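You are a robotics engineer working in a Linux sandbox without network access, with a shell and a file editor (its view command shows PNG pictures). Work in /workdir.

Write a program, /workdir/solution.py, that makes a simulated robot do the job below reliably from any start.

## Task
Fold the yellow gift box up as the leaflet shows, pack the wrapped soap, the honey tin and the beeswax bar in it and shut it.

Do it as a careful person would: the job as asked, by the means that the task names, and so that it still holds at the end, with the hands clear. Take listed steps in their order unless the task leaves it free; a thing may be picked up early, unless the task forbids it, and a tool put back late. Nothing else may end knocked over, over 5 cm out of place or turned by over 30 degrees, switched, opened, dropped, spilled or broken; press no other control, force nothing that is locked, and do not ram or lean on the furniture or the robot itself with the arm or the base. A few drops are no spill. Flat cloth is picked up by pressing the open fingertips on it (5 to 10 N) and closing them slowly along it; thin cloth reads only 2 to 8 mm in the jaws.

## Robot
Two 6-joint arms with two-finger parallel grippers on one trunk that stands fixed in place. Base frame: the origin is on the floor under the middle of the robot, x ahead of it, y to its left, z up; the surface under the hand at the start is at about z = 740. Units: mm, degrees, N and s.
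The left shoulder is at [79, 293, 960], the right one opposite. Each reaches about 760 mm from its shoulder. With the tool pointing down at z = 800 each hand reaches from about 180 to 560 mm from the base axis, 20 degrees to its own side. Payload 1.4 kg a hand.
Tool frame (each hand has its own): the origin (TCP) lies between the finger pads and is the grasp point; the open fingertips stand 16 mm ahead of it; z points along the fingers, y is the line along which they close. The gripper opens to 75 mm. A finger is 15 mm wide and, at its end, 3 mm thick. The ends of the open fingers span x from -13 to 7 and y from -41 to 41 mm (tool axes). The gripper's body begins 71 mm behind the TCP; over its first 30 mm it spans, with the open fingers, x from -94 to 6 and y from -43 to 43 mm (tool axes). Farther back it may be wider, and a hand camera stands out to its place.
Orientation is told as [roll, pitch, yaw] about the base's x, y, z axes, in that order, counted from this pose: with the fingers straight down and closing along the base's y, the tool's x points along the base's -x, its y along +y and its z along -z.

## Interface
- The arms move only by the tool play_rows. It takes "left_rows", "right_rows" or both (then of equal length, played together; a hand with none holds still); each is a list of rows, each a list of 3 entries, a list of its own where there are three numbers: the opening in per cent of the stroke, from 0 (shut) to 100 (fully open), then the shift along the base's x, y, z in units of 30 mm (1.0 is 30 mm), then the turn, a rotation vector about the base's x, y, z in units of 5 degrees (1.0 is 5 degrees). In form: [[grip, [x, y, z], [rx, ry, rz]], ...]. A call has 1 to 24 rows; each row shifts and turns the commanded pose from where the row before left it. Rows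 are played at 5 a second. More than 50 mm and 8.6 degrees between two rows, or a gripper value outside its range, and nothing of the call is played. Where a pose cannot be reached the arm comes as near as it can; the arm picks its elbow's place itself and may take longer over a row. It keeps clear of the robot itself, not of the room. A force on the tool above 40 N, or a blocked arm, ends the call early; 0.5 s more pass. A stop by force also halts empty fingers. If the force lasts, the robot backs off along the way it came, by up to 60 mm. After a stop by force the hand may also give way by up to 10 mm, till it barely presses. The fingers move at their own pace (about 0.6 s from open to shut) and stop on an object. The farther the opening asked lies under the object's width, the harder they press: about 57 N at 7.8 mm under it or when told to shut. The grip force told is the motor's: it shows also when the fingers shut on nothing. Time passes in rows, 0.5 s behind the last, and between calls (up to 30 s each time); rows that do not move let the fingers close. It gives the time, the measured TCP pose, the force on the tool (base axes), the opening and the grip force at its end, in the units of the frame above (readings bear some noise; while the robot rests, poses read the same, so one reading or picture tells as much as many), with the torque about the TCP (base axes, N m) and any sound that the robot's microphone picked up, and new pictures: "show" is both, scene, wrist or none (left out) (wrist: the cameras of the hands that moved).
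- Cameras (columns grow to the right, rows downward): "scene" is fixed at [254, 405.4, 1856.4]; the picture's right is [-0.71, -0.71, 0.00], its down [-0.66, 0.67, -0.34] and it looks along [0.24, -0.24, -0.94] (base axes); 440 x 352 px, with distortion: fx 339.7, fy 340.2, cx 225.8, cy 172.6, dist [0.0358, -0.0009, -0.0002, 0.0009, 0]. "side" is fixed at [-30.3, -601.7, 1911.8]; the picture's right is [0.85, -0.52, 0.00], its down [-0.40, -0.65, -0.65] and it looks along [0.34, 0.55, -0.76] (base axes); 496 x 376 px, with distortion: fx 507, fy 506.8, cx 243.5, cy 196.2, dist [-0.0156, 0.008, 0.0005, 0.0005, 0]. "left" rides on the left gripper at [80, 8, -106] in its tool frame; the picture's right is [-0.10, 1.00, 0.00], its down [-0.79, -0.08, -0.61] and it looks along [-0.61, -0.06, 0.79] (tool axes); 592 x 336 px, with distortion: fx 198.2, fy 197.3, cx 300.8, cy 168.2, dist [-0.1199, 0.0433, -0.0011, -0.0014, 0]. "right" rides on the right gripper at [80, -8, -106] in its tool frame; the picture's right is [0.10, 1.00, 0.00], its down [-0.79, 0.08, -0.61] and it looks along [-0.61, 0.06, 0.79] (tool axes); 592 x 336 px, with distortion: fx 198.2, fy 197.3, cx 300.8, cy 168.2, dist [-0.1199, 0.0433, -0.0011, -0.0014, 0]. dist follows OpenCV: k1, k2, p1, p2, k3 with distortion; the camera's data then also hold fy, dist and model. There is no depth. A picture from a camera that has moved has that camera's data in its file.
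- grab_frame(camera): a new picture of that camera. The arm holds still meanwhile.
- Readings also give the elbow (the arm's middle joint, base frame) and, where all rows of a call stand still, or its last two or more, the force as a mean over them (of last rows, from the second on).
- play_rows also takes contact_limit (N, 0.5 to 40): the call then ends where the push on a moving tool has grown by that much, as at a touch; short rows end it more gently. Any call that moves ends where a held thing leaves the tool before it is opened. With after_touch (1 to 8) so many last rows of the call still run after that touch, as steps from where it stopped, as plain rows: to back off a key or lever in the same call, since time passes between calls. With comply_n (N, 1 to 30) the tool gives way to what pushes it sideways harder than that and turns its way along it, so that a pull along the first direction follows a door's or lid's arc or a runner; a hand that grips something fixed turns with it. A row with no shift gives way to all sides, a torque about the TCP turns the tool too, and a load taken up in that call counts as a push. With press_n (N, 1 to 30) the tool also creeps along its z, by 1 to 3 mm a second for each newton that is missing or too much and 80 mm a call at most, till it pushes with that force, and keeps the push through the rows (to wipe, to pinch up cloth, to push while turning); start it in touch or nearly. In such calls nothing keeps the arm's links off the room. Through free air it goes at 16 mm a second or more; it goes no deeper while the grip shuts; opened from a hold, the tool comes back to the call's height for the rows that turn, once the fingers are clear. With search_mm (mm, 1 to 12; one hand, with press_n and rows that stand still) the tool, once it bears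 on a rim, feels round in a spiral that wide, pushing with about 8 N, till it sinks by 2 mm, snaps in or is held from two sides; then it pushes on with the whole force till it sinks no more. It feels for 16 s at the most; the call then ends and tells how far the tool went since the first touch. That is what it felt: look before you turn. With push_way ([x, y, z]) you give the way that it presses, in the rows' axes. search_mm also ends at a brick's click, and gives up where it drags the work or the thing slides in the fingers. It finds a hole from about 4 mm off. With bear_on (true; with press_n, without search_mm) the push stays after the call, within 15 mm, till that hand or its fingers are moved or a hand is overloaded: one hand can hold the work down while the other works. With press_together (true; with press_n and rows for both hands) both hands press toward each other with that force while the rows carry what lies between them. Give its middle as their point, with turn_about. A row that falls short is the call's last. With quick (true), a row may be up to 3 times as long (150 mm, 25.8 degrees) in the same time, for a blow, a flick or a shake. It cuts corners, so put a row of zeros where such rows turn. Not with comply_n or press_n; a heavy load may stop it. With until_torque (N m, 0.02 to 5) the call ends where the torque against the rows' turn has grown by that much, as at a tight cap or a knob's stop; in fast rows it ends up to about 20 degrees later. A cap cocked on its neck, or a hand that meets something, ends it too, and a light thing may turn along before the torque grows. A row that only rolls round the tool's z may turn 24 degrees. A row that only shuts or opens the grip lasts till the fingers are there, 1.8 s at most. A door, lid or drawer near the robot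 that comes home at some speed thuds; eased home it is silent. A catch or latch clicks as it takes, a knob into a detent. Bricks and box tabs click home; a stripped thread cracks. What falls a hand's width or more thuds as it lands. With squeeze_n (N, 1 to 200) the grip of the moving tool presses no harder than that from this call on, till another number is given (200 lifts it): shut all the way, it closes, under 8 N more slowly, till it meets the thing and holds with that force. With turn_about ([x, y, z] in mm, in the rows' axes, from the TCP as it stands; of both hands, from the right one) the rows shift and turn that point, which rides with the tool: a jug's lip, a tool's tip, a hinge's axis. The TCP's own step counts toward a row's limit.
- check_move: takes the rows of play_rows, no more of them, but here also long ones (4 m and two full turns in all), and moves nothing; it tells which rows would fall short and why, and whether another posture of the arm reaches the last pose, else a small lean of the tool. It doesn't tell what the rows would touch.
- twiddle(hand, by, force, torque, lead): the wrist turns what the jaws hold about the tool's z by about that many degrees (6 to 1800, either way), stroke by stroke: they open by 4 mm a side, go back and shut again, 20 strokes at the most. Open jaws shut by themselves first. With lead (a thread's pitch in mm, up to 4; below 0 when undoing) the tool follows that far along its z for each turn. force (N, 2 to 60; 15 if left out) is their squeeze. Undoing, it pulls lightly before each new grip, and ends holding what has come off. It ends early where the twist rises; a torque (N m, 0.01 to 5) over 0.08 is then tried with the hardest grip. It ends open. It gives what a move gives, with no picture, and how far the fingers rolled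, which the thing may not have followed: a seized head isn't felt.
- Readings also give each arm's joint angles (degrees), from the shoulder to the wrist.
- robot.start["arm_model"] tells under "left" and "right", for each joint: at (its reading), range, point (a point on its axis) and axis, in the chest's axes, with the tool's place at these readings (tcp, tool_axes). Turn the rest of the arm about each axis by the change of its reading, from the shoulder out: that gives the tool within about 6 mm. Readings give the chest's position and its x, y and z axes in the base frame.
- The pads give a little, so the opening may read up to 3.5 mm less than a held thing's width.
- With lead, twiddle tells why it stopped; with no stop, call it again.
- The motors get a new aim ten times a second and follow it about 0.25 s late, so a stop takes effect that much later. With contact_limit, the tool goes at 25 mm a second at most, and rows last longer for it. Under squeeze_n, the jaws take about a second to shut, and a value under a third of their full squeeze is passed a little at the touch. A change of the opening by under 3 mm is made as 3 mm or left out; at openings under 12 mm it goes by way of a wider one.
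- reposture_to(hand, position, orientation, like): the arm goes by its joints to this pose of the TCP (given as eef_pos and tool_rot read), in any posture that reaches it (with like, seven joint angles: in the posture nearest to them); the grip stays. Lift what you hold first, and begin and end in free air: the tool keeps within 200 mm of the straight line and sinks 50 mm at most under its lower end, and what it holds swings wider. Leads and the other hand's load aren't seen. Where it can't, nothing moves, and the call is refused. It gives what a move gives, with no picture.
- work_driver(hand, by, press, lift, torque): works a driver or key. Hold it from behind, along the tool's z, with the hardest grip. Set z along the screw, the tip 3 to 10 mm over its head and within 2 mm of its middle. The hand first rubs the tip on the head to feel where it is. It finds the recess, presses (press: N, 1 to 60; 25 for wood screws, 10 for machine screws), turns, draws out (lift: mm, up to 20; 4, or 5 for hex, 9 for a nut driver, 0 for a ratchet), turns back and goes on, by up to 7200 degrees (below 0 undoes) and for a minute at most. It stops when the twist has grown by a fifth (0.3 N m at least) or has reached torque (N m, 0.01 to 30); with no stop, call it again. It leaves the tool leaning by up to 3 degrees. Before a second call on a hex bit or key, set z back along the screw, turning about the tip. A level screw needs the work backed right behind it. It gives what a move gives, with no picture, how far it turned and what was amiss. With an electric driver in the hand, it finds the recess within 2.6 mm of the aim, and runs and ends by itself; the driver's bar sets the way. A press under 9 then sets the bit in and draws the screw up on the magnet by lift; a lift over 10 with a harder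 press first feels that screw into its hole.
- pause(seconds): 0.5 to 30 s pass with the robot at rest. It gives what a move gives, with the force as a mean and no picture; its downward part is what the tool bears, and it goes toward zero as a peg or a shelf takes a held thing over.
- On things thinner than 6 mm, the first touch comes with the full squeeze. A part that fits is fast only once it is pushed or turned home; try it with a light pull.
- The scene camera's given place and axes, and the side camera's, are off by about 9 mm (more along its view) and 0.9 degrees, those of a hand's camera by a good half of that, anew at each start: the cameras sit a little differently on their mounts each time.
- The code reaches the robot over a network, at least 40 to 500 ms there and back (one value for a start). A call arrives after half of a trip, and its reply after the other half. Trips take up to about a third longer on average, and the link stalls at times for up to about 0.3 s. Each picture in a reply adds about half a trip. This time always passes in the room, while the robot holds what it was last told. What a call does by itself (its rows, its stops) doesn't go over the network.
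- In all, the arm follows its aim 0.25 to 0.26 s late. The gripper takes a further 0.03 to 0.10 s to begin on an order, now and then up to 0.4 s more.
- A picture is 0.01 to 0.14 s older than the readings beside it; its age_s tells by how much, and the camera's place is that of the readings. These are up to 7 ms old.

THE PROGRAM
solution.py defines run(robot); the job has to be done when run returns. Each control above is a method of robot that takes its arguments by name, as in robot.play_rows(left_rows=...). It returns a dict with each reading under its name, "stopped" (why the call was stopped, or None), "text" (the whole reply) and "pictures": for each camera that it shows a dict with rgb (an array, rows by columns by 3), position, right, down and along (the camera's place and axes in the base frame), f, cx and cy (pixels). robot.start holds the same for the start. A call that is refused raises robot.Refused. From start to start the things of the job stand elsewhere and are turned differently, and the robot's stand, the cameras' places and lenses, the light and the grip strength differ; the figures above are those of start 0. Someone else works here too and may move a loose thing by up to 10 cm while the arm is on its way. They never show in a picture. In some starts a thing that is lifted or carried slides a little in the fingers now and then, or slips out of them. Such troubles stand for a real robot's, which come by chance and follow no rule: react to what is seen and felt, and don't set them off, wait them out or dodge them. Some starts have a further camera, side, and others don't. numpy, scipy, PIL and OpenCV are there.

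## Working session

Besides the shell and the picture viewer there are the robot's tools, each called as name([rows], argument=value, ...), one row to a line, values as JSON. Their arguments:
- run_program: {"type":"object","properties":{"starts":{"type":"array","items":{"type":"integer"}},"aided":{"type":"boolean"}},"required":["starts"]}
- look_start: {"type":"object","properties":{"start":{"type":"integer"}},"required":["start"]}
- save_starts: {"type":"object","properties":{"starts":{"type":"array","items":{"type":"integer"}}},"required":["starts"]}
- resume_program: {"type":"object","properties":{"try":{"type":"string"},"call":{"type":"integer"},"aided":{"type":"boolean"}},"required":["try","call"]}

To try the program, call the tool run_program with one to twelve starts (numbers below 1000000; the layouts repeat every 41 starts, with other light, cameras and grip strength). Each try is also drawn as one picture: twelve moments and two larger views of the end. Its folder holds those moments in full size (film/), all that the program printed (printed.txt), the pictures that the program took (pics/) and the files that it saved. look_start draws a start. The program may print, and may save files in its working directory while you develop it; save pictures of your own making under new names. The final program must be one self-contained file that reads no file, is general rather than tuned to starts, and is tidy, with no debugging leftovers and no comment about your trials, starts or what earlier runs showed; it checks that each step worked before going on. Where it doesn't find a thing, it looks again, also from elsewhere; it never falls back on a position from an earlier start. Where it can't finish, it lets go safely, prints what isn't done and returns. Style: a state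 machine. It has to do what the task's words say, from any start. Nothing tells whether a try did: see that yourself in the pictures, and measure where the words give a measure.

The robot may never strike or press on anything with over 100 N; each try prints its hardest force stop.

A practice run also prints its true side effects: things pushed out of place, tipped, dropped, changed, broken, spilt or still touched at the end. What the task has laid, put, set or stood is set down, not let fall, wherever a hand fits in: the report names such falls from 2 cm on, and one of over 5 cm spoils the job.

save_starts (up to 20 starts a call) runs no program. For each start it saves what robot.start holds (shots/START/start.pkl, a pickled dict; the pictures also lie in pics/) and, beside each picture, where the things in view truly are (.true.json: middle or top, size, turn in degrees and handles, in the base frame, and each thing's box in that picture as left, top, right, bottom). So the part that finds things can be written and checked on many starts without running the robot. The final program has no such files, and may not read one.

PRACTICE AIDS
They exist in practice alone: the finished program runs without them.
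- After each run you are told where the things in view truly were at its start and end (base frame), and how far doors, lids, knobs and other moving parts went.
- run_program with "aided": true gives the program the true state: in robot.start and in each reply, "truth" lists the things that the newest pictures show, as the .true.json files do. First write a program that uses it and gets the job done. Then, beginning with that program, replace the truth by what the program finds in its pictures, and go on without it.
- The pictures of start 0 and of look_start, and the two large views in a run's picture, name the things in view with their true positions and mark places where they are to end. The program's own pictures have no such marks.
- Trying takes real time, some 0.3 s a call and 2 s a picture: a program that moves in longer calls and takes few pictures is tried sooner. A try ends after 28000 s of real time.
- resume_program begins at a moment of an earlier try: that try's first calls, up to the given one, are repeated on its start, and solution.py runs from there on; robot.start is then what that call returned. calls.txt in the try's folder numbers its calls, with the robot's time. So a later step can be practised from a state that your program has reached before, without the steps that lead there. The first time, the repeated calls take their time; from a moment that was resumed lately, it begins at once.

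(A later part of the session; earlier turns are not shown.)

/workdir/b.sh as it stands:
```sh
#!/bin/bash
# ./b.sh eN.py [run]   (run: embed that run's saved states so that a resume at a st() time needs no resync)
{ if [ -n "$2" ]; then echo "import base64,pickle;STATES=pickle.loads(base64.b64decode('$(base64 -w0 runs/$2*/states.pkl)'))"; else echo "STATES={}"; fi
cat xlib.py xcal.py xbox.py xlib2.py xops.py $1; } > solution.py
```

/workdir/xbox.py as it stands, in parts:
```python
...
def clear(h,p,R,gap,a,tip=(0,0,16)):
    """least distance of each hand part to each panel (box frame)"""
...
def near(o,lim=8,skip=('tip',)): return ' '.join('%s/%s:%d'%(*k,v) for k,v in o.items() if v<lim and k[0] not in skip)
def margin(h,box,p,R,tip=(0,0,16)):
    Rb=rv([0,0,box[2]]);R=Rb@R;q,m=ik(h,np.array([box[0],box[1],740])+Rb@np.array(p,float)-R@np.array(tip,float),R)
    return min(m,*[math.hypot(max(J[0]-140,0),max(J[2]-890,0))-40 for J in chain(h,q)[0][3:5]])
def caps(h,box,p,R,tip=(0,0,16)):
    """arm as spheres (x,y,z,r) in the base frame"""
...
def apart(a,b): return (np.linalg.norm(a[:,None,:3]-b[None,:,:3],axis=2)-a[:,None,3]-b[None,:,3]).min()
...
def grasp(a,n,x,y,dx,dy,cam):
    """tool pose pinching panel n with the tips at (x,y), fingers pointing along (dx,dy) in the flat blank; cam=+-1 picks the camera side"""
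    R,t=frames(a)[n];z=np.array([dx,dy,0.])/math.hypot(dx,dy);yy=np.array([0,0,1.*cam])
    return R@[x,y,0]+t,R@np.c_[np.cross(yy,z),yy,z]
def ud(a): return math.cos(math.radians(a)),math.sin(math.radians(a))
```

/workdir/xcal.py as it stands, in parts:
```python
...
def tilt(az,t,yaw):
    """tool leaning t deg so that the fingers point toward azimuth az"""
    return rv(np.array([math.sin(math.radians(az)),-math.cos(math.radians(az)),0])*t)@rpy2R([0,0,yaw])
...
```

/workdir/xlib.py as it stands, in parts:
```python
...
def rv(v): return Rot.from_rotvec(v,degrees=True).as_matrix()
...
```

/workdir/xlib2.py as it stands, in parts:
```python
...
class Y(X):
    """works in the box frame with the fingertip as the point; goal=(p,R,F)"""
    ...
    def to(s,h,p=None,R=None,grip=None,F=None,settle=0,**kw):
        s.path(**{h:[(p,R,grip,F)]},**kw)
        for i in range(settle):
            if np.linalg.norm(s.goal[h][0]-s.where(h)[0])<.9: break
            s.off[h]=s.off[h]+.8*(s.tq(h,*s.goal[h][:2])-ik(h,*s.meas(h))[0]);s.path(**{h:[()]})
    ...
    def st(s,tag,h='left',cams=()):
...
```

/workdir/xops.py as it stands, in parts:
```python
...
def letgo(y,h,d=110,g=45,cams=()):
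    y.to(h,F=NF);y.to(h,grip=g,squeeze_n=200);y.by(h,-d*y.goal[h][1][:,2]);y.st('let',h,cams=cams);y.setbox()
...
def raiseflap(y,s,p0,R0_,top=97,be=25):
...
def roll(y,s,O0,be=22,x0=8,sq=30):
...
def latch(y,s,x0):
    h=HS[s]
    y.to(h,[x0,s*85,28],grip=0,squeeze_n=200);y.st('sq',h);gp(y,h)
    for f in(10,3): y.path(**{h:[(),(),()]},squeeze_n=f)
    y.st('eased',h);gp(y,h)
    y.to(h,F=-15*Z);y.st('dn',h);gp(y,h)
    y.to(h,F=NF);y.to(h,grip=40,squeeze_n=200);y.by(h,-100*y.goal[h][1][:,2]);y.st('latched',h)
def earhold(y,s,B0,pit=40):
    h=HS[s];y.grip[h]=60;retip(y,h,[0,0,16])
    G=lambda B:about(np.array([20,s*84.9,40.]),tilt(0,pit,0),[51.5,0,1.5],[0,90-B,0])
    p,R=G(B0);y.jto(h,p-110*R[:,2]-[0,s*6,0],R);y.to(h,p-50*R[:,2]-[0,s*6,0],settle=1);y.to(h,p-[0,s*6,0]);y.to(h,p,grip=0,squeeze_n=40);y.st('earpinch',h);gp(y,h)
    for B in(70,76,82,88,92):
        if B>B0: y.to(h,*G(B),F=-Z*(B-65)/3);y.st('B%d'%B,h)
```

resume_program(try="032_start0", call=197, aided=true)

```text
start 0: the program crashed; ended at 400 s after 26 calls; force stops 0; side effects: gift box front is still touched; picture: runs/034_start0/film.png
truly, at the start (base frame, mm): yellow gift box middle [371.0, 201.0, 741.0], turned -100.0 degrees; wrapped soap middle [510.0, -228.0, 756.0], turned -108.0 degrees; yellow gift box inside top [375.0, 200.0, 743.0], turned -100.0 degrees; honey tin middle [338.0, -181.0, 757.0], turned -105.0 degrees; beeswax bar middle [425.0, -204.0, 756.0], turned -101.0 degrees; goods board middle [425.0, -204.0, 744.0], turned -105.0 degrees; yellow gift box front wall middle [284.0, 216.0, 741.0], turned to 0.0 degrees (shut 90.0, open 0.0); yellow gift box back wall middle [458.0, 186.0, 741.0], turned to -0.0 degrees (shut 90.0, open 0.0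); yellow gift box right outer wall middle [349.0, 78.0, 741.0], turned to -0.0 degrees (shut 90.0, open 0.0); yellow gift box right front ear middle [267.0, 110.0, 741.0], turned to -0.0 degrees (shut 90.0, open 0.0); yellow gift box right back ear middle [437.0, 80.0, 741.0], turned to 0.0 degrees (shut 90.0, open 0.0); yellow gift box left front ear middle [304.0, 322.0, 741.0], turned to -0.0 degrees (shut 90.0, open 0.0); yellow gift box left outer wall middle [392.0, 324.0, 741.0], turned to -0.0 degrees (shut 90.0, open 0.0); yellow gift box right wall top middle [342.0, 39.0, 741.0], turned to 0.0 degrees (shut 90.0, open 0.0); yellow gift box left back ear middle [474.0, 292.0, 741.0], turned to 0.0 degrees (shut 90.0, open 0.0); yellow gift box left wall top middle [399.0, 363.0, 741.0], turned to 0.0 degrees (shut 90.0, open 0.0)
truly, at the end (base frame, mm): yellow gift box middle [440.0, 166.0, 741.0], turned -81.0 degrees; wrapped soap middle [510.0, -228.0, 756.0], turned -108.0 degrees; honey tin middle [338.0, -181.0, 757.0], turned -105.0 degrees; beeswax bar middle [425.0, -204.0, 756.0], turned -101.0 degrees; yellow gift box left front ear middle [399.0, 246.0, 776.0], turned to 89.5 degrees (shut 90.0, open 0.0); yellow gift box left inner wall middle [427.0, 247.0, 780.0], turned to 99.0 degrees (shut 90.0, open 0.0); yellow gift box left wall top middle [426.0, 250.0, 815.0], turned to 80.3 degrees (shut 90.0, open 0.0); yellow gift box front wall middle [390.0, 158.0, 778.0], turned to 91.1 degrees (shut 90.0, open 0.0); yellow gift box left outer wall middle [426.0, 254.0, 778.0], turned to 89.7 degrees (shut 90.0, open 0.0); yellow gift box right front ear middle [426.0, 74.0, 776.0], turned to 79.8 degrees (shut 90.0, open 0.0); yellow gift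 box right wall top middle [467.0, 4.0, 742.0], turned to 1.0 degrees (shut 90.0, open 0.0); yellow gift box right outer wall middle [460.0, 43.0, 742.0], turned to 0.2 degrees (shut 90.0, open 0.0); yellow gift box right back ear middle [502.0, 83.0, 783.0], turned to 71.1 degrees (shut 90.0, open 0.0); yellow gift box right inner wall middle [473.0, -35.0, 743.0], turned to -0.0 degrees (shut 90.0, open 0.0); yellow gift box left back ear middle [473.0, 258.0, 783.0], turned to 89.3 degrees (shut 90.0, open 0.0); yellow gift box right lid wing middle [560.0, 81.0, 852.0], turned to 6.4 degrees (shut 90.0, open 0.0)
truly, parts that move: yellow gift box front wall turns from 90 (shut) to 0 (open) degrees: 0 at the start, 0 to 91.1 on the way, 91.1 at the end; yellow gift box back wall turns from 90 (shut) to 0 (open) degrees: -0 at the start, -0 to 63.1 on the way, 63.1 at the end; yellow gift box right outer wall turns from 90 (shut) to 0 (open) degrees: -0 at the start, -0 to 0.4 on the way, 0.2 at the end; yellow gift box right front ear turns from 90 (shut) to 0 (open) degrees: -0 at the start, -1.3 to 137.7 on the way, 79.8 at the end; yellow gift box right back ear turns from 90 (shut) to 0 (open) degrees: 0 at the start, 0 to 122.3 on the way, 71.1 at the end; yellow gift box left front ear turns from 90 (shut) to 0 (open) degrees: -0 at the start, -0 to 89.5 on the way, 89.5 at the end; yellow gift box left outer wall turns from 90 (shut) to 0 (open) degrees: -0 at the start, -0 to 90 on the way, 89.7 at the end; yellow gift box right wall top turns from 90 (shut) to 0 (open) degrees: 0 at the start, 0 to 1.1 on the way, 1 at the end
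restored
359.0_pinched l [-50.4  50.7  43.4] goal [-50.3  50.   43.5] F [ 0.  -0.6 -1.5] B=63.1 F=91.1 LBe=89.3 LFe=89.5 LI=99.0 LO=89.7 LT=80.3 RFe=-1.3 RT=1.0 RW=6.4 (440, 166, 742, 9, 0)
   gap 2.2 gf 56.7 rpy [ -1.8 -30.1 -89.1] M [0.12, -0.18, 0.05] Fr [-4.1, -0.5, 3.1]
371.0_ear r [-23.8 -66.4  23.6] goal [-20.5 -64.3  26.9] F [-0.5  2.5 -1. ] B=63.1 F=91.1 LBe=89.3 LFe=89.5 LI=99.0 LO=89.7 LT=80.3 RFe=135.0 RT=1.0 (440, 166, 741, 9, 0)
378.4_ear r [-20.9 -63.   25.6] goal [-20.5 -64.3  26.9] F [-0.5  1.5 -0.3] B=63.1 F=91.1 LBe=89.3 LFe=89.5 LI=99.0 LO=89.7 LT=80.3 RFe=136.5 RT=1.0 (440, 166, 741, 9, 0)
380.4_out r [ -30.1 -142.9   74.3] goal [ -29.5 -145.9   76.3] F [-0.5 -1.7  1.3] F=91.1 LBe=89.3 LFe=89.5 LI=99.0 LO=89.7 LT=80.3 RFe=79.8 RT=1.0 (440, 166, 741, 9, 0)
390.3_ear r [ 35.2 -66.7  42.2] goal [ 34.2 -64.3  37.6] F [ 1.   2.1 -1.3] B=63.1 F=91.1 LBe=89.3 LFe=89.5 LI=99.0 LO=89.7 LT=80.3 RBe=117.2 RFe=79.8 RT=1.0 (440, 166, 741, 9, 0)
397.7_ear r [ 35.  -63.2  38. ] goal [ 34.2 -64.3  37.6] F [ 1.1  1.9 -1.2] B=63.1 F=91.1 LBe=89.3 LFe=89.5 LI=99.0 LO=89.7 LT=80.3 RBe=122.3 RFe=79.8 RT=1.0 (440, 166, 741, 9, 0)
399.6_out r [  -4.7 -141.5   77.9] goal [  -6.6 -142.5   78.4] F [-0.6 -0.7  0.1] F=91.1 LBe=89.3 LFe=89.5 LI=99.0 LO=89.7 LT=80.3 RBe=71.1 RFe=79.8 RT=1.0 (440, 166, 741, 9, 0)
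Traceback (most recent call last):
  File "solution.py", line 355, in run
    earhold(y,-1,angles(y).get('B',60))
    ~~~~~~~^^^^^^^^^^^^^^^^^^^^^^^^^^^^
  File "solution.py", line 348, in earhold
    p,R=G(B0);y.jto(h,p-110*R[:,2]-[0,s*6,0],R);y.to(h,p-50*R[:,2]-[0,s*6,0],settle=1);y.to(h,p-[0,s*6,0]);y.to(h,p,grip=0,squeeze_n=40);y.st('earpinch',h);gp(y,h)
              ~~~~~^^^^^^^^^^^^^^^^^^^^^^^^^^^^
  File "solution.py", line 237, in jto
    s.off[h]=np.zeros(6);q1=s.tq(h,p,R) if R is not None else np.array(p,float)
                            ~~~~^^^^^^^
  File "solution.py", line 200, in tq
    if m<0 or ik(h,*fk(h,q))[1]<0: raise RuntimeError('UNREACH %s %s %s'%(h,p,q))
                                   ^^^^^^^^^^^^^^^^^^^^^^^^^^^^^^^^^^^^^^^^^^^^^^
RuntimeError: UNREACH right [ 24.4 -78.9 158.9] [44.  69.7 13.8 86.9 95.6 28.4]
```

```bash
cd /workdir; python3 - <<'E'
for f in('xlib','xcal','xbox'): exec(open(f+'.py').read())
def about(p,R,c,v): r=rv(v);return np.array(c)+r@(p-c),r@R
for pit in(45,50,55,60):
  s=-1;G=lambda B:about(np.array([20,s*84.9,40.]),tilt(0,pit,0),[51.5,0,1.5],[0,90-B,0]);b=(440,166,9)
  p,R=G(63);g=grasp({'F':91},'F',-93,50,*ud(-30),1)
  print(pit,[int(margin('right',b,*w)) for w in((p-90*R[:,2],R),(p,R),G(80),G(92))],apart(caps('right',b,*G(92)),caps('left',b,*g)),near(clear('right',*G(92),3,{'F':90,'B':92,'RFe':80,'RBe':90}),10))
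E
sed -i 's/p-110\*R\[:,2\]-\[0,s\*6,0\]/p-90*R[:,2]-[0,s*6,0]/' xops.py
cat > e17.py <<'E'
def run(robot):
    y=Y(robot);p0,R0_=y.goal['left'][:2]
    earhold(y,-1,63,55)
    y.to('right',F=-15*Z);y.st('push','right')
    letgo(y,'right',90)
    raiseflap(y,-1,p0,R0_,top=92)
    roll(y,-1,45,be=30,x0=5);latch(y,-1,5)
    letgo(y,'left',cams=['left','right'])
E
./b.sh e17.py 034; tail -1 runs/034_start0/calls.txt
```

```text
45 [-21, -21, 40, 59] 41.84407833086037 fing/RFe:0 fing/RBe:0
50 [2, -11, 49, 56] 40.04841156417007 fing/RFe:0 fing/RBe:0 body/F:6
55 [26, 17, 56, 53] 39.569587358053056 fing/F:9 fing/RFe:-1 fing/RBe:0 body/F:1 body/RFe:9
60 [40, 30, 57, 50] 40.43126039312786 fing/F:7 fing/RFe:-1 fing/RBe:0 body/F:-1 body/RFe:8 cam/table:9
223 399.6 s play_rows
```

```bash
cd /workdir; sed -i 's/np.array(\[20,s\*84.9,40.\])/np.array([22,s*84.9,52.])/' xops.py; ./b.sh e17.py 034
```

```text
(no output)
```

resume_program(try="034_start0", call=223, aided=true)

```text
start 0: the program ran to its end; ended at 483 s after 56 calls; force stops 0; side effects: none; picture: runs/035_start0/film.png
truly, at the start (base frame, mm): yellow gift box middle [371.0, 201.0, 741.0], turned -100.0 degrees; wrapped soap middle [510.0, -228.0, 756.0], turned -108.0 degrees; yellow gift box inside top [375.0, 200.0, 743.0], turned -100.0 degrees; honey tin middle [338.0, -181.0, 757.0], turned -105.0 degrees; beeswax bar middle [425.0, -204.0, 756.0], turned -101.0 degrees; goods board middle [425.0, -204.0, 744.0], turned -105.0 degrees; yellow gift box front wall middle [284.0, 216.0, 741.0], turned to 0.0 degrees (shut 90.0, open 0.0); yellow gift box back wall middle [458.0, 186.0, 741.0], turned to -0.0 degrees (shut 90.0, open 0.0); yellow gift box right outer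 wall middle [349.0, 78.0, 741.0], turned to -0.0 degrees (shut 90.0, open 0.0); yellow gift box right front ear middle [267.0, 110.0, 741.0], turned to -0.0 degrees (shut 90.0, open 0.0); yellow gift box right back ear middle [437.0, 80.0, 741.0], turned to 0.0 degrees (shut 90.0, open 0.0); yellow gift box left front ear middle [304.0, 322.0, 741.0], turned to -0.0 degrees (shut 90.0, open 0.0); yellow gift box left outer wall middle [392.0, 324.0, 741.0], turned to -0.0 degrees (shut 90.0, open 0.0); yellow gift box right wall top middle [342.0, 39.0, 741.0], turned to 0.0 degrees (shut 90.0, open 0.0); yellow gift box left back ear middle [474.0, 292.0, 741.0], turned to 0.0 degrees (shut 90.0, open 0.0); yellow gift box left wall top middle [399.0, 363.0, 741.0], turned to 0.0 degrees (shut 90.0, open 0.0)
truly, at the end (base frame, mm): yellow gift box middle [453.0, 159.0, 741.0], turned -81.0 degrees; wrapped soap middle [510.0, -228.0, 756.0], turned -108.0 degrees; honey tin middle [339.0, -181.0, 757.0], turned -105.0 degrees; beeswax bar middle [467.0, -114.0, 752.0], turned -105.0 degrees; yellow gift box right wall top middle [467.0, 74.0, 815.0], turned to 80.9 degrees (shut 90.0, open 0.0); yellow gift box right front ear middle [439.0, 70.0, 776.0], turned to 89.5 degrees (shut 90.0, open 0.0); yellow gift box left wall top middle [439.0, 243.0, 815.0], turned to 80.3 degrees (shut 90.0, open 0.0); yellow gift box right inner wall middle [467.0, 78.0, 780.0], turned to 98.5 degrees (shut 90.0, open 0.0); yellow gift box right outer wall middle [468.0, 71.0, 778.0], turned to 89.7 degrees (shut 90.0, open 0.0); yellow gift box front wall middle [403.0, 150.0, 778.0], turned to 90.1 degrees (shut 90.0, open 0.0); yellow gift box left inner wall middle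 [440.0, 239.0, 780.0], turned to 99.0 degrees (shut 90.0, open 0.0); yellow gift box left outer wall middle [439.0, 246.0, 778.0], turned to 89.7 degrees (shut 90.0, open 0.0); yellow gift box right back ear middle [517.0, 83.0, 783.0], turned to 89.3 degrees (shut 90.0, open 0.0); yellow gift box left back ear middle [489.0, 251.0, 783.0], turned to 89.3 degrees (shut 90.0, open 0.0); yellow gift box left lid wing middle [551.0, 280.0, 845.0], turned to 1.1 degrees (shut 90.0, open 0.0); yellow gift box back wall middle [523.0, 170.0, 773.0], turned to 58.0 degrees (shut 90.0, open 0.0)
truly, parts that move: yellow gift box front wall turns from 90 (shut) to 0 (open) degrees: 0 at the start, 0 to 91.1 on the way, 90.1 at the end; yellow gift box back wall turns from 90 (shut) to 0 (open) degrees: -0 at the start, -0 to 63.1 on the way, 58 at the end; yellow gift box right outer wall turns from 90 (shut) to 0 (open) degrees: -0 at the start, -4.2 to 90.3 on the way, 89.7 at the end; yellow gift box right front ear turns from 90 (shut) to 0 (open) degrees: -0 at the start, -1.3 to 137.7 on the way, 89.5 at the end; yellow gift box right back ear turns from 90 (shut) to 0 (open) degrees: 0 at the start, 0 to 122.3 on the way, 89.3 at the end; yellow gift box left front ear turns from 90 (shut) to 0 (open) degrees: -0 at the start, -0 to 89.5 on the way, 89.5 at the end; yellow gift box left outer wall turns from 90 (shut) to 0 (open) degrees: -0 at the start, -0 to 89.7 on the way, 89.7 at the end; yellow gift box right wall top turns from 90 (shut) to 0 (open) degrees: 0 at the start, -1.6 to 86.4 on the way, 80.9 at the end
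, 743, 10, 1)
TEXT ['stops so far: 1']
463.7_r3 r [  4.7 -57.   59.9] goal [  5. -61.  55.] F [ 1.8  0.4 -1.5] F=89.9 LBe=89.6 LFe=89.5 LI=99.0 LO=89.7 LT=80.3 RBe=89.5 RFe=89.5 RI=25.5 RO=90.0 RT=84.6 (446, 169, 743, 10, 1)
TEXT ['stops so far: 1']
464.6_r4 r [  7.9 -54.7  44.7] goal [  5. -61.  35.] F [ 2.8  0.9 -3.5] B=57.6 F=89.9 LFe=89.5 LI=99.0 LO=89.7 LT=80.3 RBe=89.4 RFe=89.5 RI=38.3 RO=89.9 RT=84.7 (446, 169, 743, 10, 1)
TEXT ['stops so far: 1']
465.8_r5 r [ 11.4 -64.1  34.9] goal [  5. -72.  28.] F [ 1.9  0.6 -2.1] B=57.8 F=90.4 LFe=89.5 LI=99.0 LO=89.7 LT=80.3 RBe=89.4 RFe=89.5 RI=58.8 RO=89.8 RT=86.2 (447, 172, 743, 10, 1)
   gap 40.3 gf 1.0 rpy [  1.4 -31.6  -2. ] M [-0.03, 0.03, -0.09] Fr [6.8, 8.9, 0.1]
TEXT ['stops so far: 1']
467.2_r6 r [ 10.8 -70.9  30.3] goal [  5. -79.  24.] F [ 0.8 -0.  -0.6] F=90.7 LBe=89.3 LFe=89.5 LI=99.0 LO=89.7 LT=80.3 RBe=89.1 RFe=89.4 RI=75.0 RO=89.4 RT=86.4 (447, 173, 743, 10, 1)
   gap 25.7 gf 1.1 rpy [  1.7 -31.8  -1.9] M [0.07, -0.01, 0.03] Fr [1.1, 0.1, 0.6]
TEXT ['stops so far: 1']
468.1_sq r [ 10.3 -78.9  31.5] goal [  5. -85.  28.] F [ 1.3  0.7 -1.7] F=88.5 LBe=89.3 LFe=89.5 LI=99.0 LO=89.7 LT=80.3 RBe=89.6 RFe=89.5 RI=112.5 RO=90.0 RT=67.5 (450, 171, 742, 9, 1)
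   gap 8.4 gf 57.1 rpy [  0.3 -31.7  -0.9] M [-0.19, 0.04, 0.09] Fr [0.0, -1.2, 1.6]
TEXT ['stops so far: 1']
TEXT ['stops so far: 1']
470.7_eased r [ 10.4 -79.9  31.3] goal [  5. -85.  28.] F [ 0.3  0.3 -0.4] F=88.8 LBe=89.3 LFe=89.5 LI=99.0 LO=89.7 LT=80.3 RBe=89.6 RFe=89.6 RI=112.5 RO=90.1 RT=67.5 (449, 171, 742, 9, 1)
   gap 9.3 gf 7.0 rpy [  0.6 -31.9  -1. ] M [-0.09, -0.08, 0.08] Fr [-1.0, -0.8, 0.8]
TEXT ['heard: click', 'stops so far: 1']
472.8_dn r [  0.6 -82.    6.9] goal [  5. -85.  28.] F [-0.8 -0.8 -9.7] F=90.2 LBe=89.3 LFe=89.5 LI=99.0 LO=89.7 LT=80.3 RBe=89.4 RFe=89.5 RI=98.9 RO=89.8 RT=81.4 (448, 170, 743, 8, 1)
   gap 9.3 gf 6.0 rpy [  0.6 -28.4  -1. ] M [-0.09, 0.26, -0.03] Fr [6.2, 6.5, 8.9]
TEXT ['stops so far: 1']
TEXT ['stops so far: 1']
TEXT ['stops so far: 1']
477.8_latched r [-44.5 -80.4 110.8] goal [-45.  -85.  114.6] F [ 0.1 -0.5  2.5] F=90.2 LBe=89.3 LFe=89.5 LI=99.0 LO=89.7 LT=80.3 RBe=89.3 RFe=89.5 RI=98.5 RO=89.7 RT=80.9 (446, 166, 744, 9, 1)
TEXT ['stops so far: 1']
TEXT ['stops so far: 1']
TEXT ['stops so far: 1']
482.1_let l [-34.7  91.4 149. ] goal [-47.7 105.  138.7] F [-0.5  1.3 -4.4] B=58.0 F=90.1 LBe=89.3 LFe=89.5 LI=99.0 LO=89.7 LT=80.3 LW=1.1 RBe=89.3 RFe=89.5 RI=98.5 RO=89.7 RT=80.9 (453, 159, 741, 9, 0)
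```

```bash
cd /workdir; grep -v "stops so far: 1'\]$" runs/035_start0/printed.txt | cut -c1-250 | head -24; grep -m1 -B1 -A1 "stops so far" runs/035_start0/printed.txt | cut -c1-500
```

```text
restored
411.1_earpinch r [ 49.5 -92.1  72.9] goal [ 48.1 -84.9  59.9] F [ 2.3  2.  -4.7] B=57.3 F=91.1 LBe=89.3 LFe=89.5 LI=99.0 LO=89.7 LT=80.3 RBe=72.4 RFe=79.8 RW=6.4 (441, 167, 741, 10, 0)
   gap 0.0 gf 28.0 rpy [ -1.8 -28.7   0.6] M [-0.03, 0.0, 0.06] Fr [-10.0, -11.4, 3.2]
412.2_B70 r [ 48.2 -88.3  73.7] goal [ 41.1 -84.9  59. ] F [ 1.7  1.3 -4.9] B=57.3 F=91.1 LBe=89.3 LFe=89.5 LI=99.0 LO=89.7 LT=80.3 RBe=76.9 RFe=79.8 RW=6.4 (441, 167, 741, 10, 0)
413.4_B76 r [ 40.6 -87.1  65.4] goal [ 35.1 -84.9  57.6] F [ 0.7  0.6 -4.8] F=91.1 LBe=89.3 LFe=89.5 LI=99.0 LO=89.7 LT=80.3 RBe=74.5 RFe=79.8 RT=1.0 RW=6.4 (441, 167, 741, 10, 0)
414.3_B82 r [ 26.2 -95.9  35.3] goal [ 29.3 -84.9  55.6] F [-2.1  0.  -0.3] F=91.1 LBe=89.3 LFe=89.5 LI=99.0 LO=89.7 LT=80.3 RBe=64.7 RFe=77.8 RT=1.0 (441, 167, 741, 10, 0)
415.2_B88 r [ 27.1 -95.8  37.5] goal [ 23.8 -84.9  53. ] F [-5.  -0.4 -1.5] F=91.1 LBe=89.3 LFe=89.5 LI=99.0 LO=89.7 LT=80.3 RBe=64.5 RFe=77.3 RT=1.0 (440, 167, 741, 10, 0)
416.1_B92 r [ 27.8 -94.4  39.2] goal [ 20.3 -84.9  50.9] F [-6.6 -0.7 -3.1] F=91.1 LBe=89.3 LFe=89.5 LI=99.0 LO=89.7 LT=80.3 RBe=64.5 RFe=78.4 RT=1.0 RW=6.4 (440, 167, 741, 10, 0)
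TEXT ['stops so far: 1', 'stopped in row 3 (right hand): the arm was blocked; the commanded pose is now the measured one']
418.0_push r [ 33.5 -94.9  44.8] goal [ 33.5 -94.9  44.8] F [0. 0. 0.] F=91.1 LBe=89.3 LFe=89.5 LI=99.0 LO=89.7 LT=80.3 RBe=64.5 RFe=77.9 RT=1.0 RW=6.4 (441, 167, 742, 9, 0)
421.7_let r [-48.9 -92.5  82.4] goal [-43.  -93.5  92.1] F [ 1.2 -0.1  1.2] B=57.4 F=91.0 LBe=89.3 LFe=89.5 LI=99.0 LO=89.7 LT=80.3 RBe=63.1 RFe=79.8 RT=1.0 (441, 166, 742, 9, 0)
424.1_tilted l [-38.3  44.9  59.1] goal [-50.3  54.8  47.2] F [-0.3  0.2 -3.6] B=57.4 F=90.3 LBe=89.3 LFe=89.5 LI=99.0 LO=89.7 LT=80.3 RBe=63.1 RFe=79.8 RT=1.0 (457, 157, 765, 9, 8)
436.2_forked r [  10.6 -205.8    9.5] goal [   5. -205.    9.] F [ 2.4  2.4 -4.2] B=57.4 F=89.7 LBe=89.5 LFe=89.5 LI=99.0 LO=89.7 LT=80.3 RFe=79.8 RI=-1.6 RO=-4.2 RT=-1.6 (457, 158, 764, 9, 8)
439.8_pinch r [   3.6 -194.3   19.4] goal [   5.  -194.2   32.4] F [ 2.5  1.5 -1.7] F=90.0 LBe=89.6 LFe=89.5 LI=99.0 LO=89.7 LT=80.3 RBe=63.1 RFe=79.7 RI=20.1 RO=-3.7 RT=13.5 (446, 163, 745, 9, 2)
   gap 2.8 gf 38.8 rpy [ 60.9 -11.6 -22.7] M [0.06, 0.09, -0.02] Fr [-0.2, -0.7, 0.5]
442.9_up r [   1.6 -101.   109.7] goal [  5.  -84.4 113.1] F [ 1.5  1.6 -0.5] F=89.7 LBe=89.6 LFe=89.5 LI=99.0 LO=89.7 LT=80.3 RBe=79.5 RFe=88.1 RI=12.0 RO=73.8 RT=11.4 (447, 169, 743, 9, 1)
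449.4_up r [  2.7 -89.4 112.7] goal [  5.  -84.4 113.1] F [ 1.9  2.2 -1.5] F=89.7 LBe=89.6 LFe=89.5 LI=99.0 LO=89.7 LT=80.3 RBe=85.5 RFe=88.9 RI=5.7 RO=83.5 RT=5.4 (447, 169, 743, 9, 1)
453.9_raised r [ -26.8 -182.   126.6] goal [ -20.4 -183.6  137.5] F [-0.3 -1.4  1.7] B=57.4 F=89.9 LBe=89.6 LFe=89.5 LI=99.0 LO=89.7 LT=80.3 RFe=85.4 RI=6.8 RO=43.9 RT=5.0 (447, 169, 743, 10, 1)
461.0_r1 r [  2.  -63.6 124.2] goal [  5.  -67.6 123.4] F [1.4 0.5 0.1] F=89.9 LBe=89.6 LFe=89.5 LI=99.0 LO=89.7 LT=80.3 RBe=90.0 RFe=90.0 RI=14.7 RO=90.3 RT=13.7 (446, 169, 743, 10, 1)
462.3_r2 r [  2.7 -35.   87. ] goal [  5.  -38.2  83.4] F [ 1.5  0.1 -0.7] F=89.9 LBe=89.6 LFe=89.5 LI=99.0 LO=89.7 LT=80.3 RBe=90.0 RFe=90.0 RI=20.7 RO=90.3 RT=62.8 (446, 169, 743, 10, 1)
463.7_r3 r [  4.7 -57.   59.9] goal [  5. -61.  55.] F [ 1.8  0.4 -1.5] F=89.9 LBe=89.6 LFe=89.5 LI=99.0 LO=89.7 LT=80.3 RBe=89.5 RFe=89.5 RI=25.5 RO=90.0 RT=84.6 (446, 169, 743, 10, 1)
464.6_r4 r [  7.9 -54.7  44.7] goal [  5. -61.  35.] F [ 2.8  0.9 -3.5] B=57.6 F=89.9 LFe=89.5 LI=99.0 LO=89.7 LT=80.3 RBe=89.4 RFe=89.5 RI=38.3 RO=89.9 RT=84.7 (446, 169, 743, 10, 1)
465.8_r5 r [ 11.4 -64.1  34.9] goal [  5. -72.  28.] F [ 1.9  0.6 -2.1] B=57.8 F=90.4 LFe=89.5 LI=99.0 LO=89.7 LT=80.3 RBe=89.4 RFe=89.5 RI=58.8 RO=89.8 RT=86.2 (447, 172, 743, 10, 1)
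   gap 40.3 gf 1.0 rpy [  1.4 -31.6  -2. ] M [-0.03, 0.03, -0.09] Fr [6.8, 8.9, 0.1]
416.1_B92 r [ 27.8 -94.4  39.2] goal [ 20.3 -84.9  50.9] F [-6.6 -0.7 -3.1] F=91.1 LBe=89.3 LFe=89.5 LI=99.0 LO=89.7 LT=80.3 RBe=64.5 RFe=78.4 RT=1.0 RW=6.4 (440, 167, 741, 10, 0)
TEXT ['stops so far: 1', 'stopped in row 3 (right hand): the arm was blocked; the commanded pose is now the measured one']
418.0_push r [ 33.5 -94.9  44.8] goal [ 33.5 -94.9  44.8] F [0. 0. 0.] F=91.1 LBe=89.3 LFe=89.5 LI=99.0 LO=89.7 LT=80.3 RBe=64.5 RFe=77.9 RT=1.0 RW=6.4 (441, 167, 742, 9, 0)
```

View /workdir/runs/035_start0/film.png

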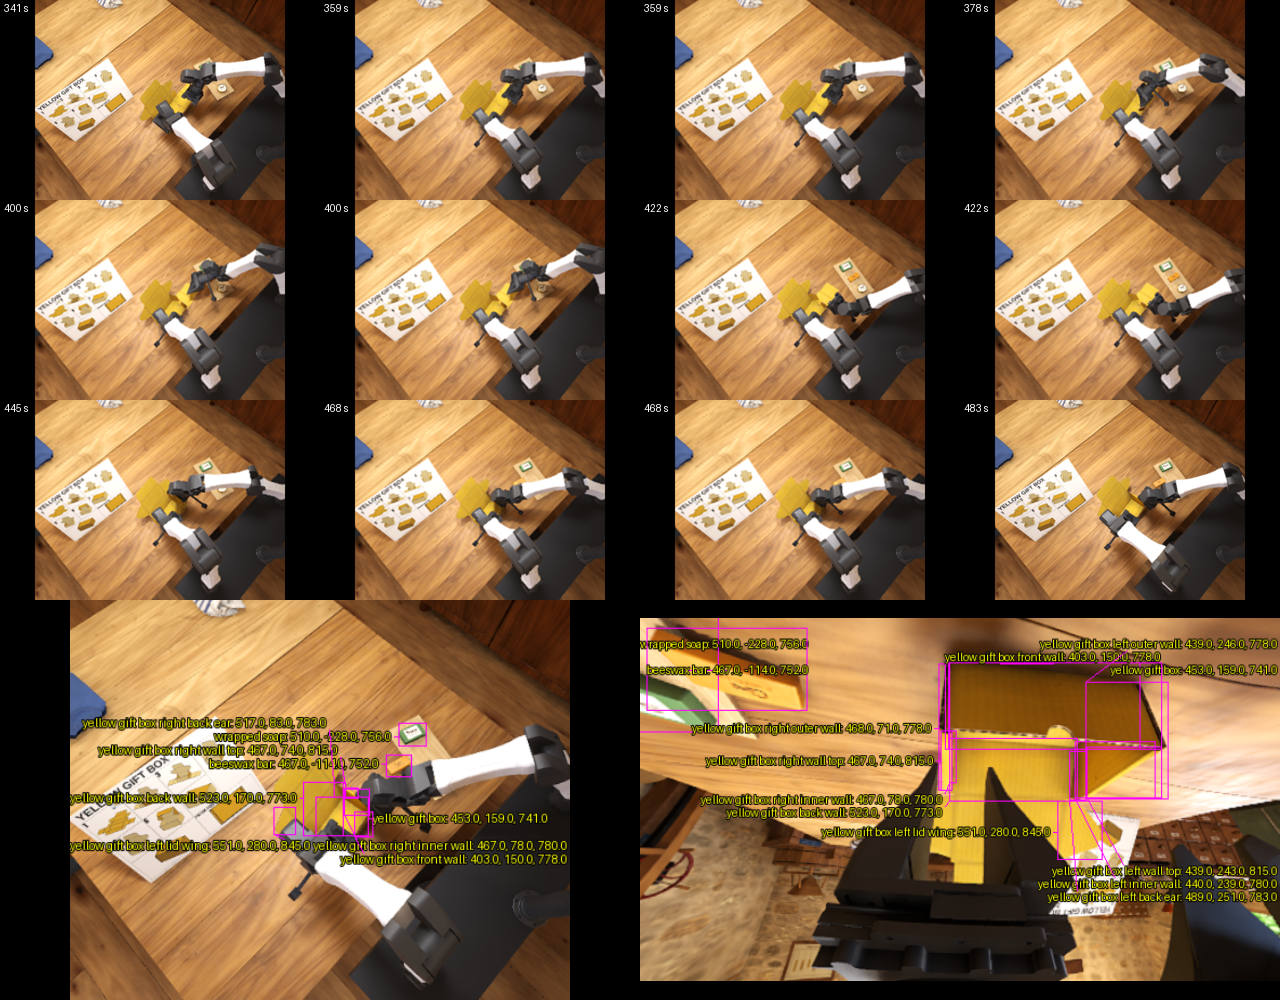

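```bash
cd /workdir
cat > o3.py <<'E'
for f in('xlib','xcal','xbox'): exec(open(f+'.py').read())
A0={'F':90,'B':90,**{s+n:v for s in 'LR' for n,v in(('Fe',90),('Be',90),('O',90),('T',80),('I',99))}}
b=(453,159,9)
def scan(h,n,x,y,As,angs,hold=None):
    for a in angs:
        for cam in(1,-1):
            W=[grasp({**A0,**A},n,x,y,*ud(a),cam) for A in As];m=[int(margin(h,b,W[0][0]-70*W[0][1][:,2],W[0][1]))]+[int(margin(h,b,*w)) for w in W]
            if min(m)>-5: print(h,n,a,cam,m,hold and int(min(apart(caps(h,b,*w),caps(*hold)) for w in W)),[near(clear(h,*w,3,{**A0,**A}),4,('tip',)).replace('fing/'+n,'').replace(':0','').replace(':-1','') for w,A in zip(W,As)][-2:])
hR=('right',b,*grasp(A0,'F',-101,-25,*ud(50),-1));hL=('left',b,*grasp(A0,'F',-101,25,*ud(-50),1))
print(margin(*hR),margin(*hL))
scan('left','LW',170,85,[{'B':B} for B in(58,70,80,92)],range(-140,-85,10),hR)
print();scan('left','LW',170,102,[{'LW':B} for B in(0,45,90,120,138)],range(-150,-105,10),hR)
print();scan('right','RW',170,-102,[{'RW':B} for B in(0,45,90,120,138)],range(110,155,10),hL)
for h,s in(('left',1),('right',-1)):
  print();scan(h,'Tk',255,s*45,[{'Tk':t,'Lid':-t/4,'LW':80,'RW':80} for t in(0,30,60,90)],[-s*a for a in range(100,165,15)],hR if s>0 else hL)
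E
python3 o3.py
```

```text
47.49140570372287 39.360628316565034

left LW -150 -1 [14, 29, 61, 63, 51, 37] -19 ['fing/Tk:1  body/Tk', 'fing/Lid:2 fing/Tk  body/Tk']
left LW -140 -1 [13, 30, 55, 51, 54, 41] -38 [' body/Tk', 'fing/Tk:2  body/Tk']
left LW -130 -1 [9, 25, 45, 40, 45, 38] -28 ['', ' body/Tk']
left LW -120 -1 [1, 17, 36, 30, 35, 28] -38 ['', ' body/Tk:3']


left Tk -115 1 [0, 23, 21, 20, 19] 93 ['', '']
left Tk -115 -1 [-3, 23, 23, 24, 24] 93 ['', '']
left Tk -130 1 [5, 25, 30, 30, 29] 91 ['', '']
left Tk -130 -1 [1, 22, 37, 35, 28] 72 ['', '']
left Tk -145 1 [4, 21, 25, 25, 26] 70 ['', '']
left Tk -145 -1 [-1, 17, 42, 40, 25] 42 ['', '']
left Tk -160 1 [-2, 15, 20, 21, 23] 36 ['', '']

right Tk 100 1 [13, 19, 23, 26, 28] 94 ['', '']
right Tk 115 1 [2, 7, 37, 43, 40] 93 ['', '']
```

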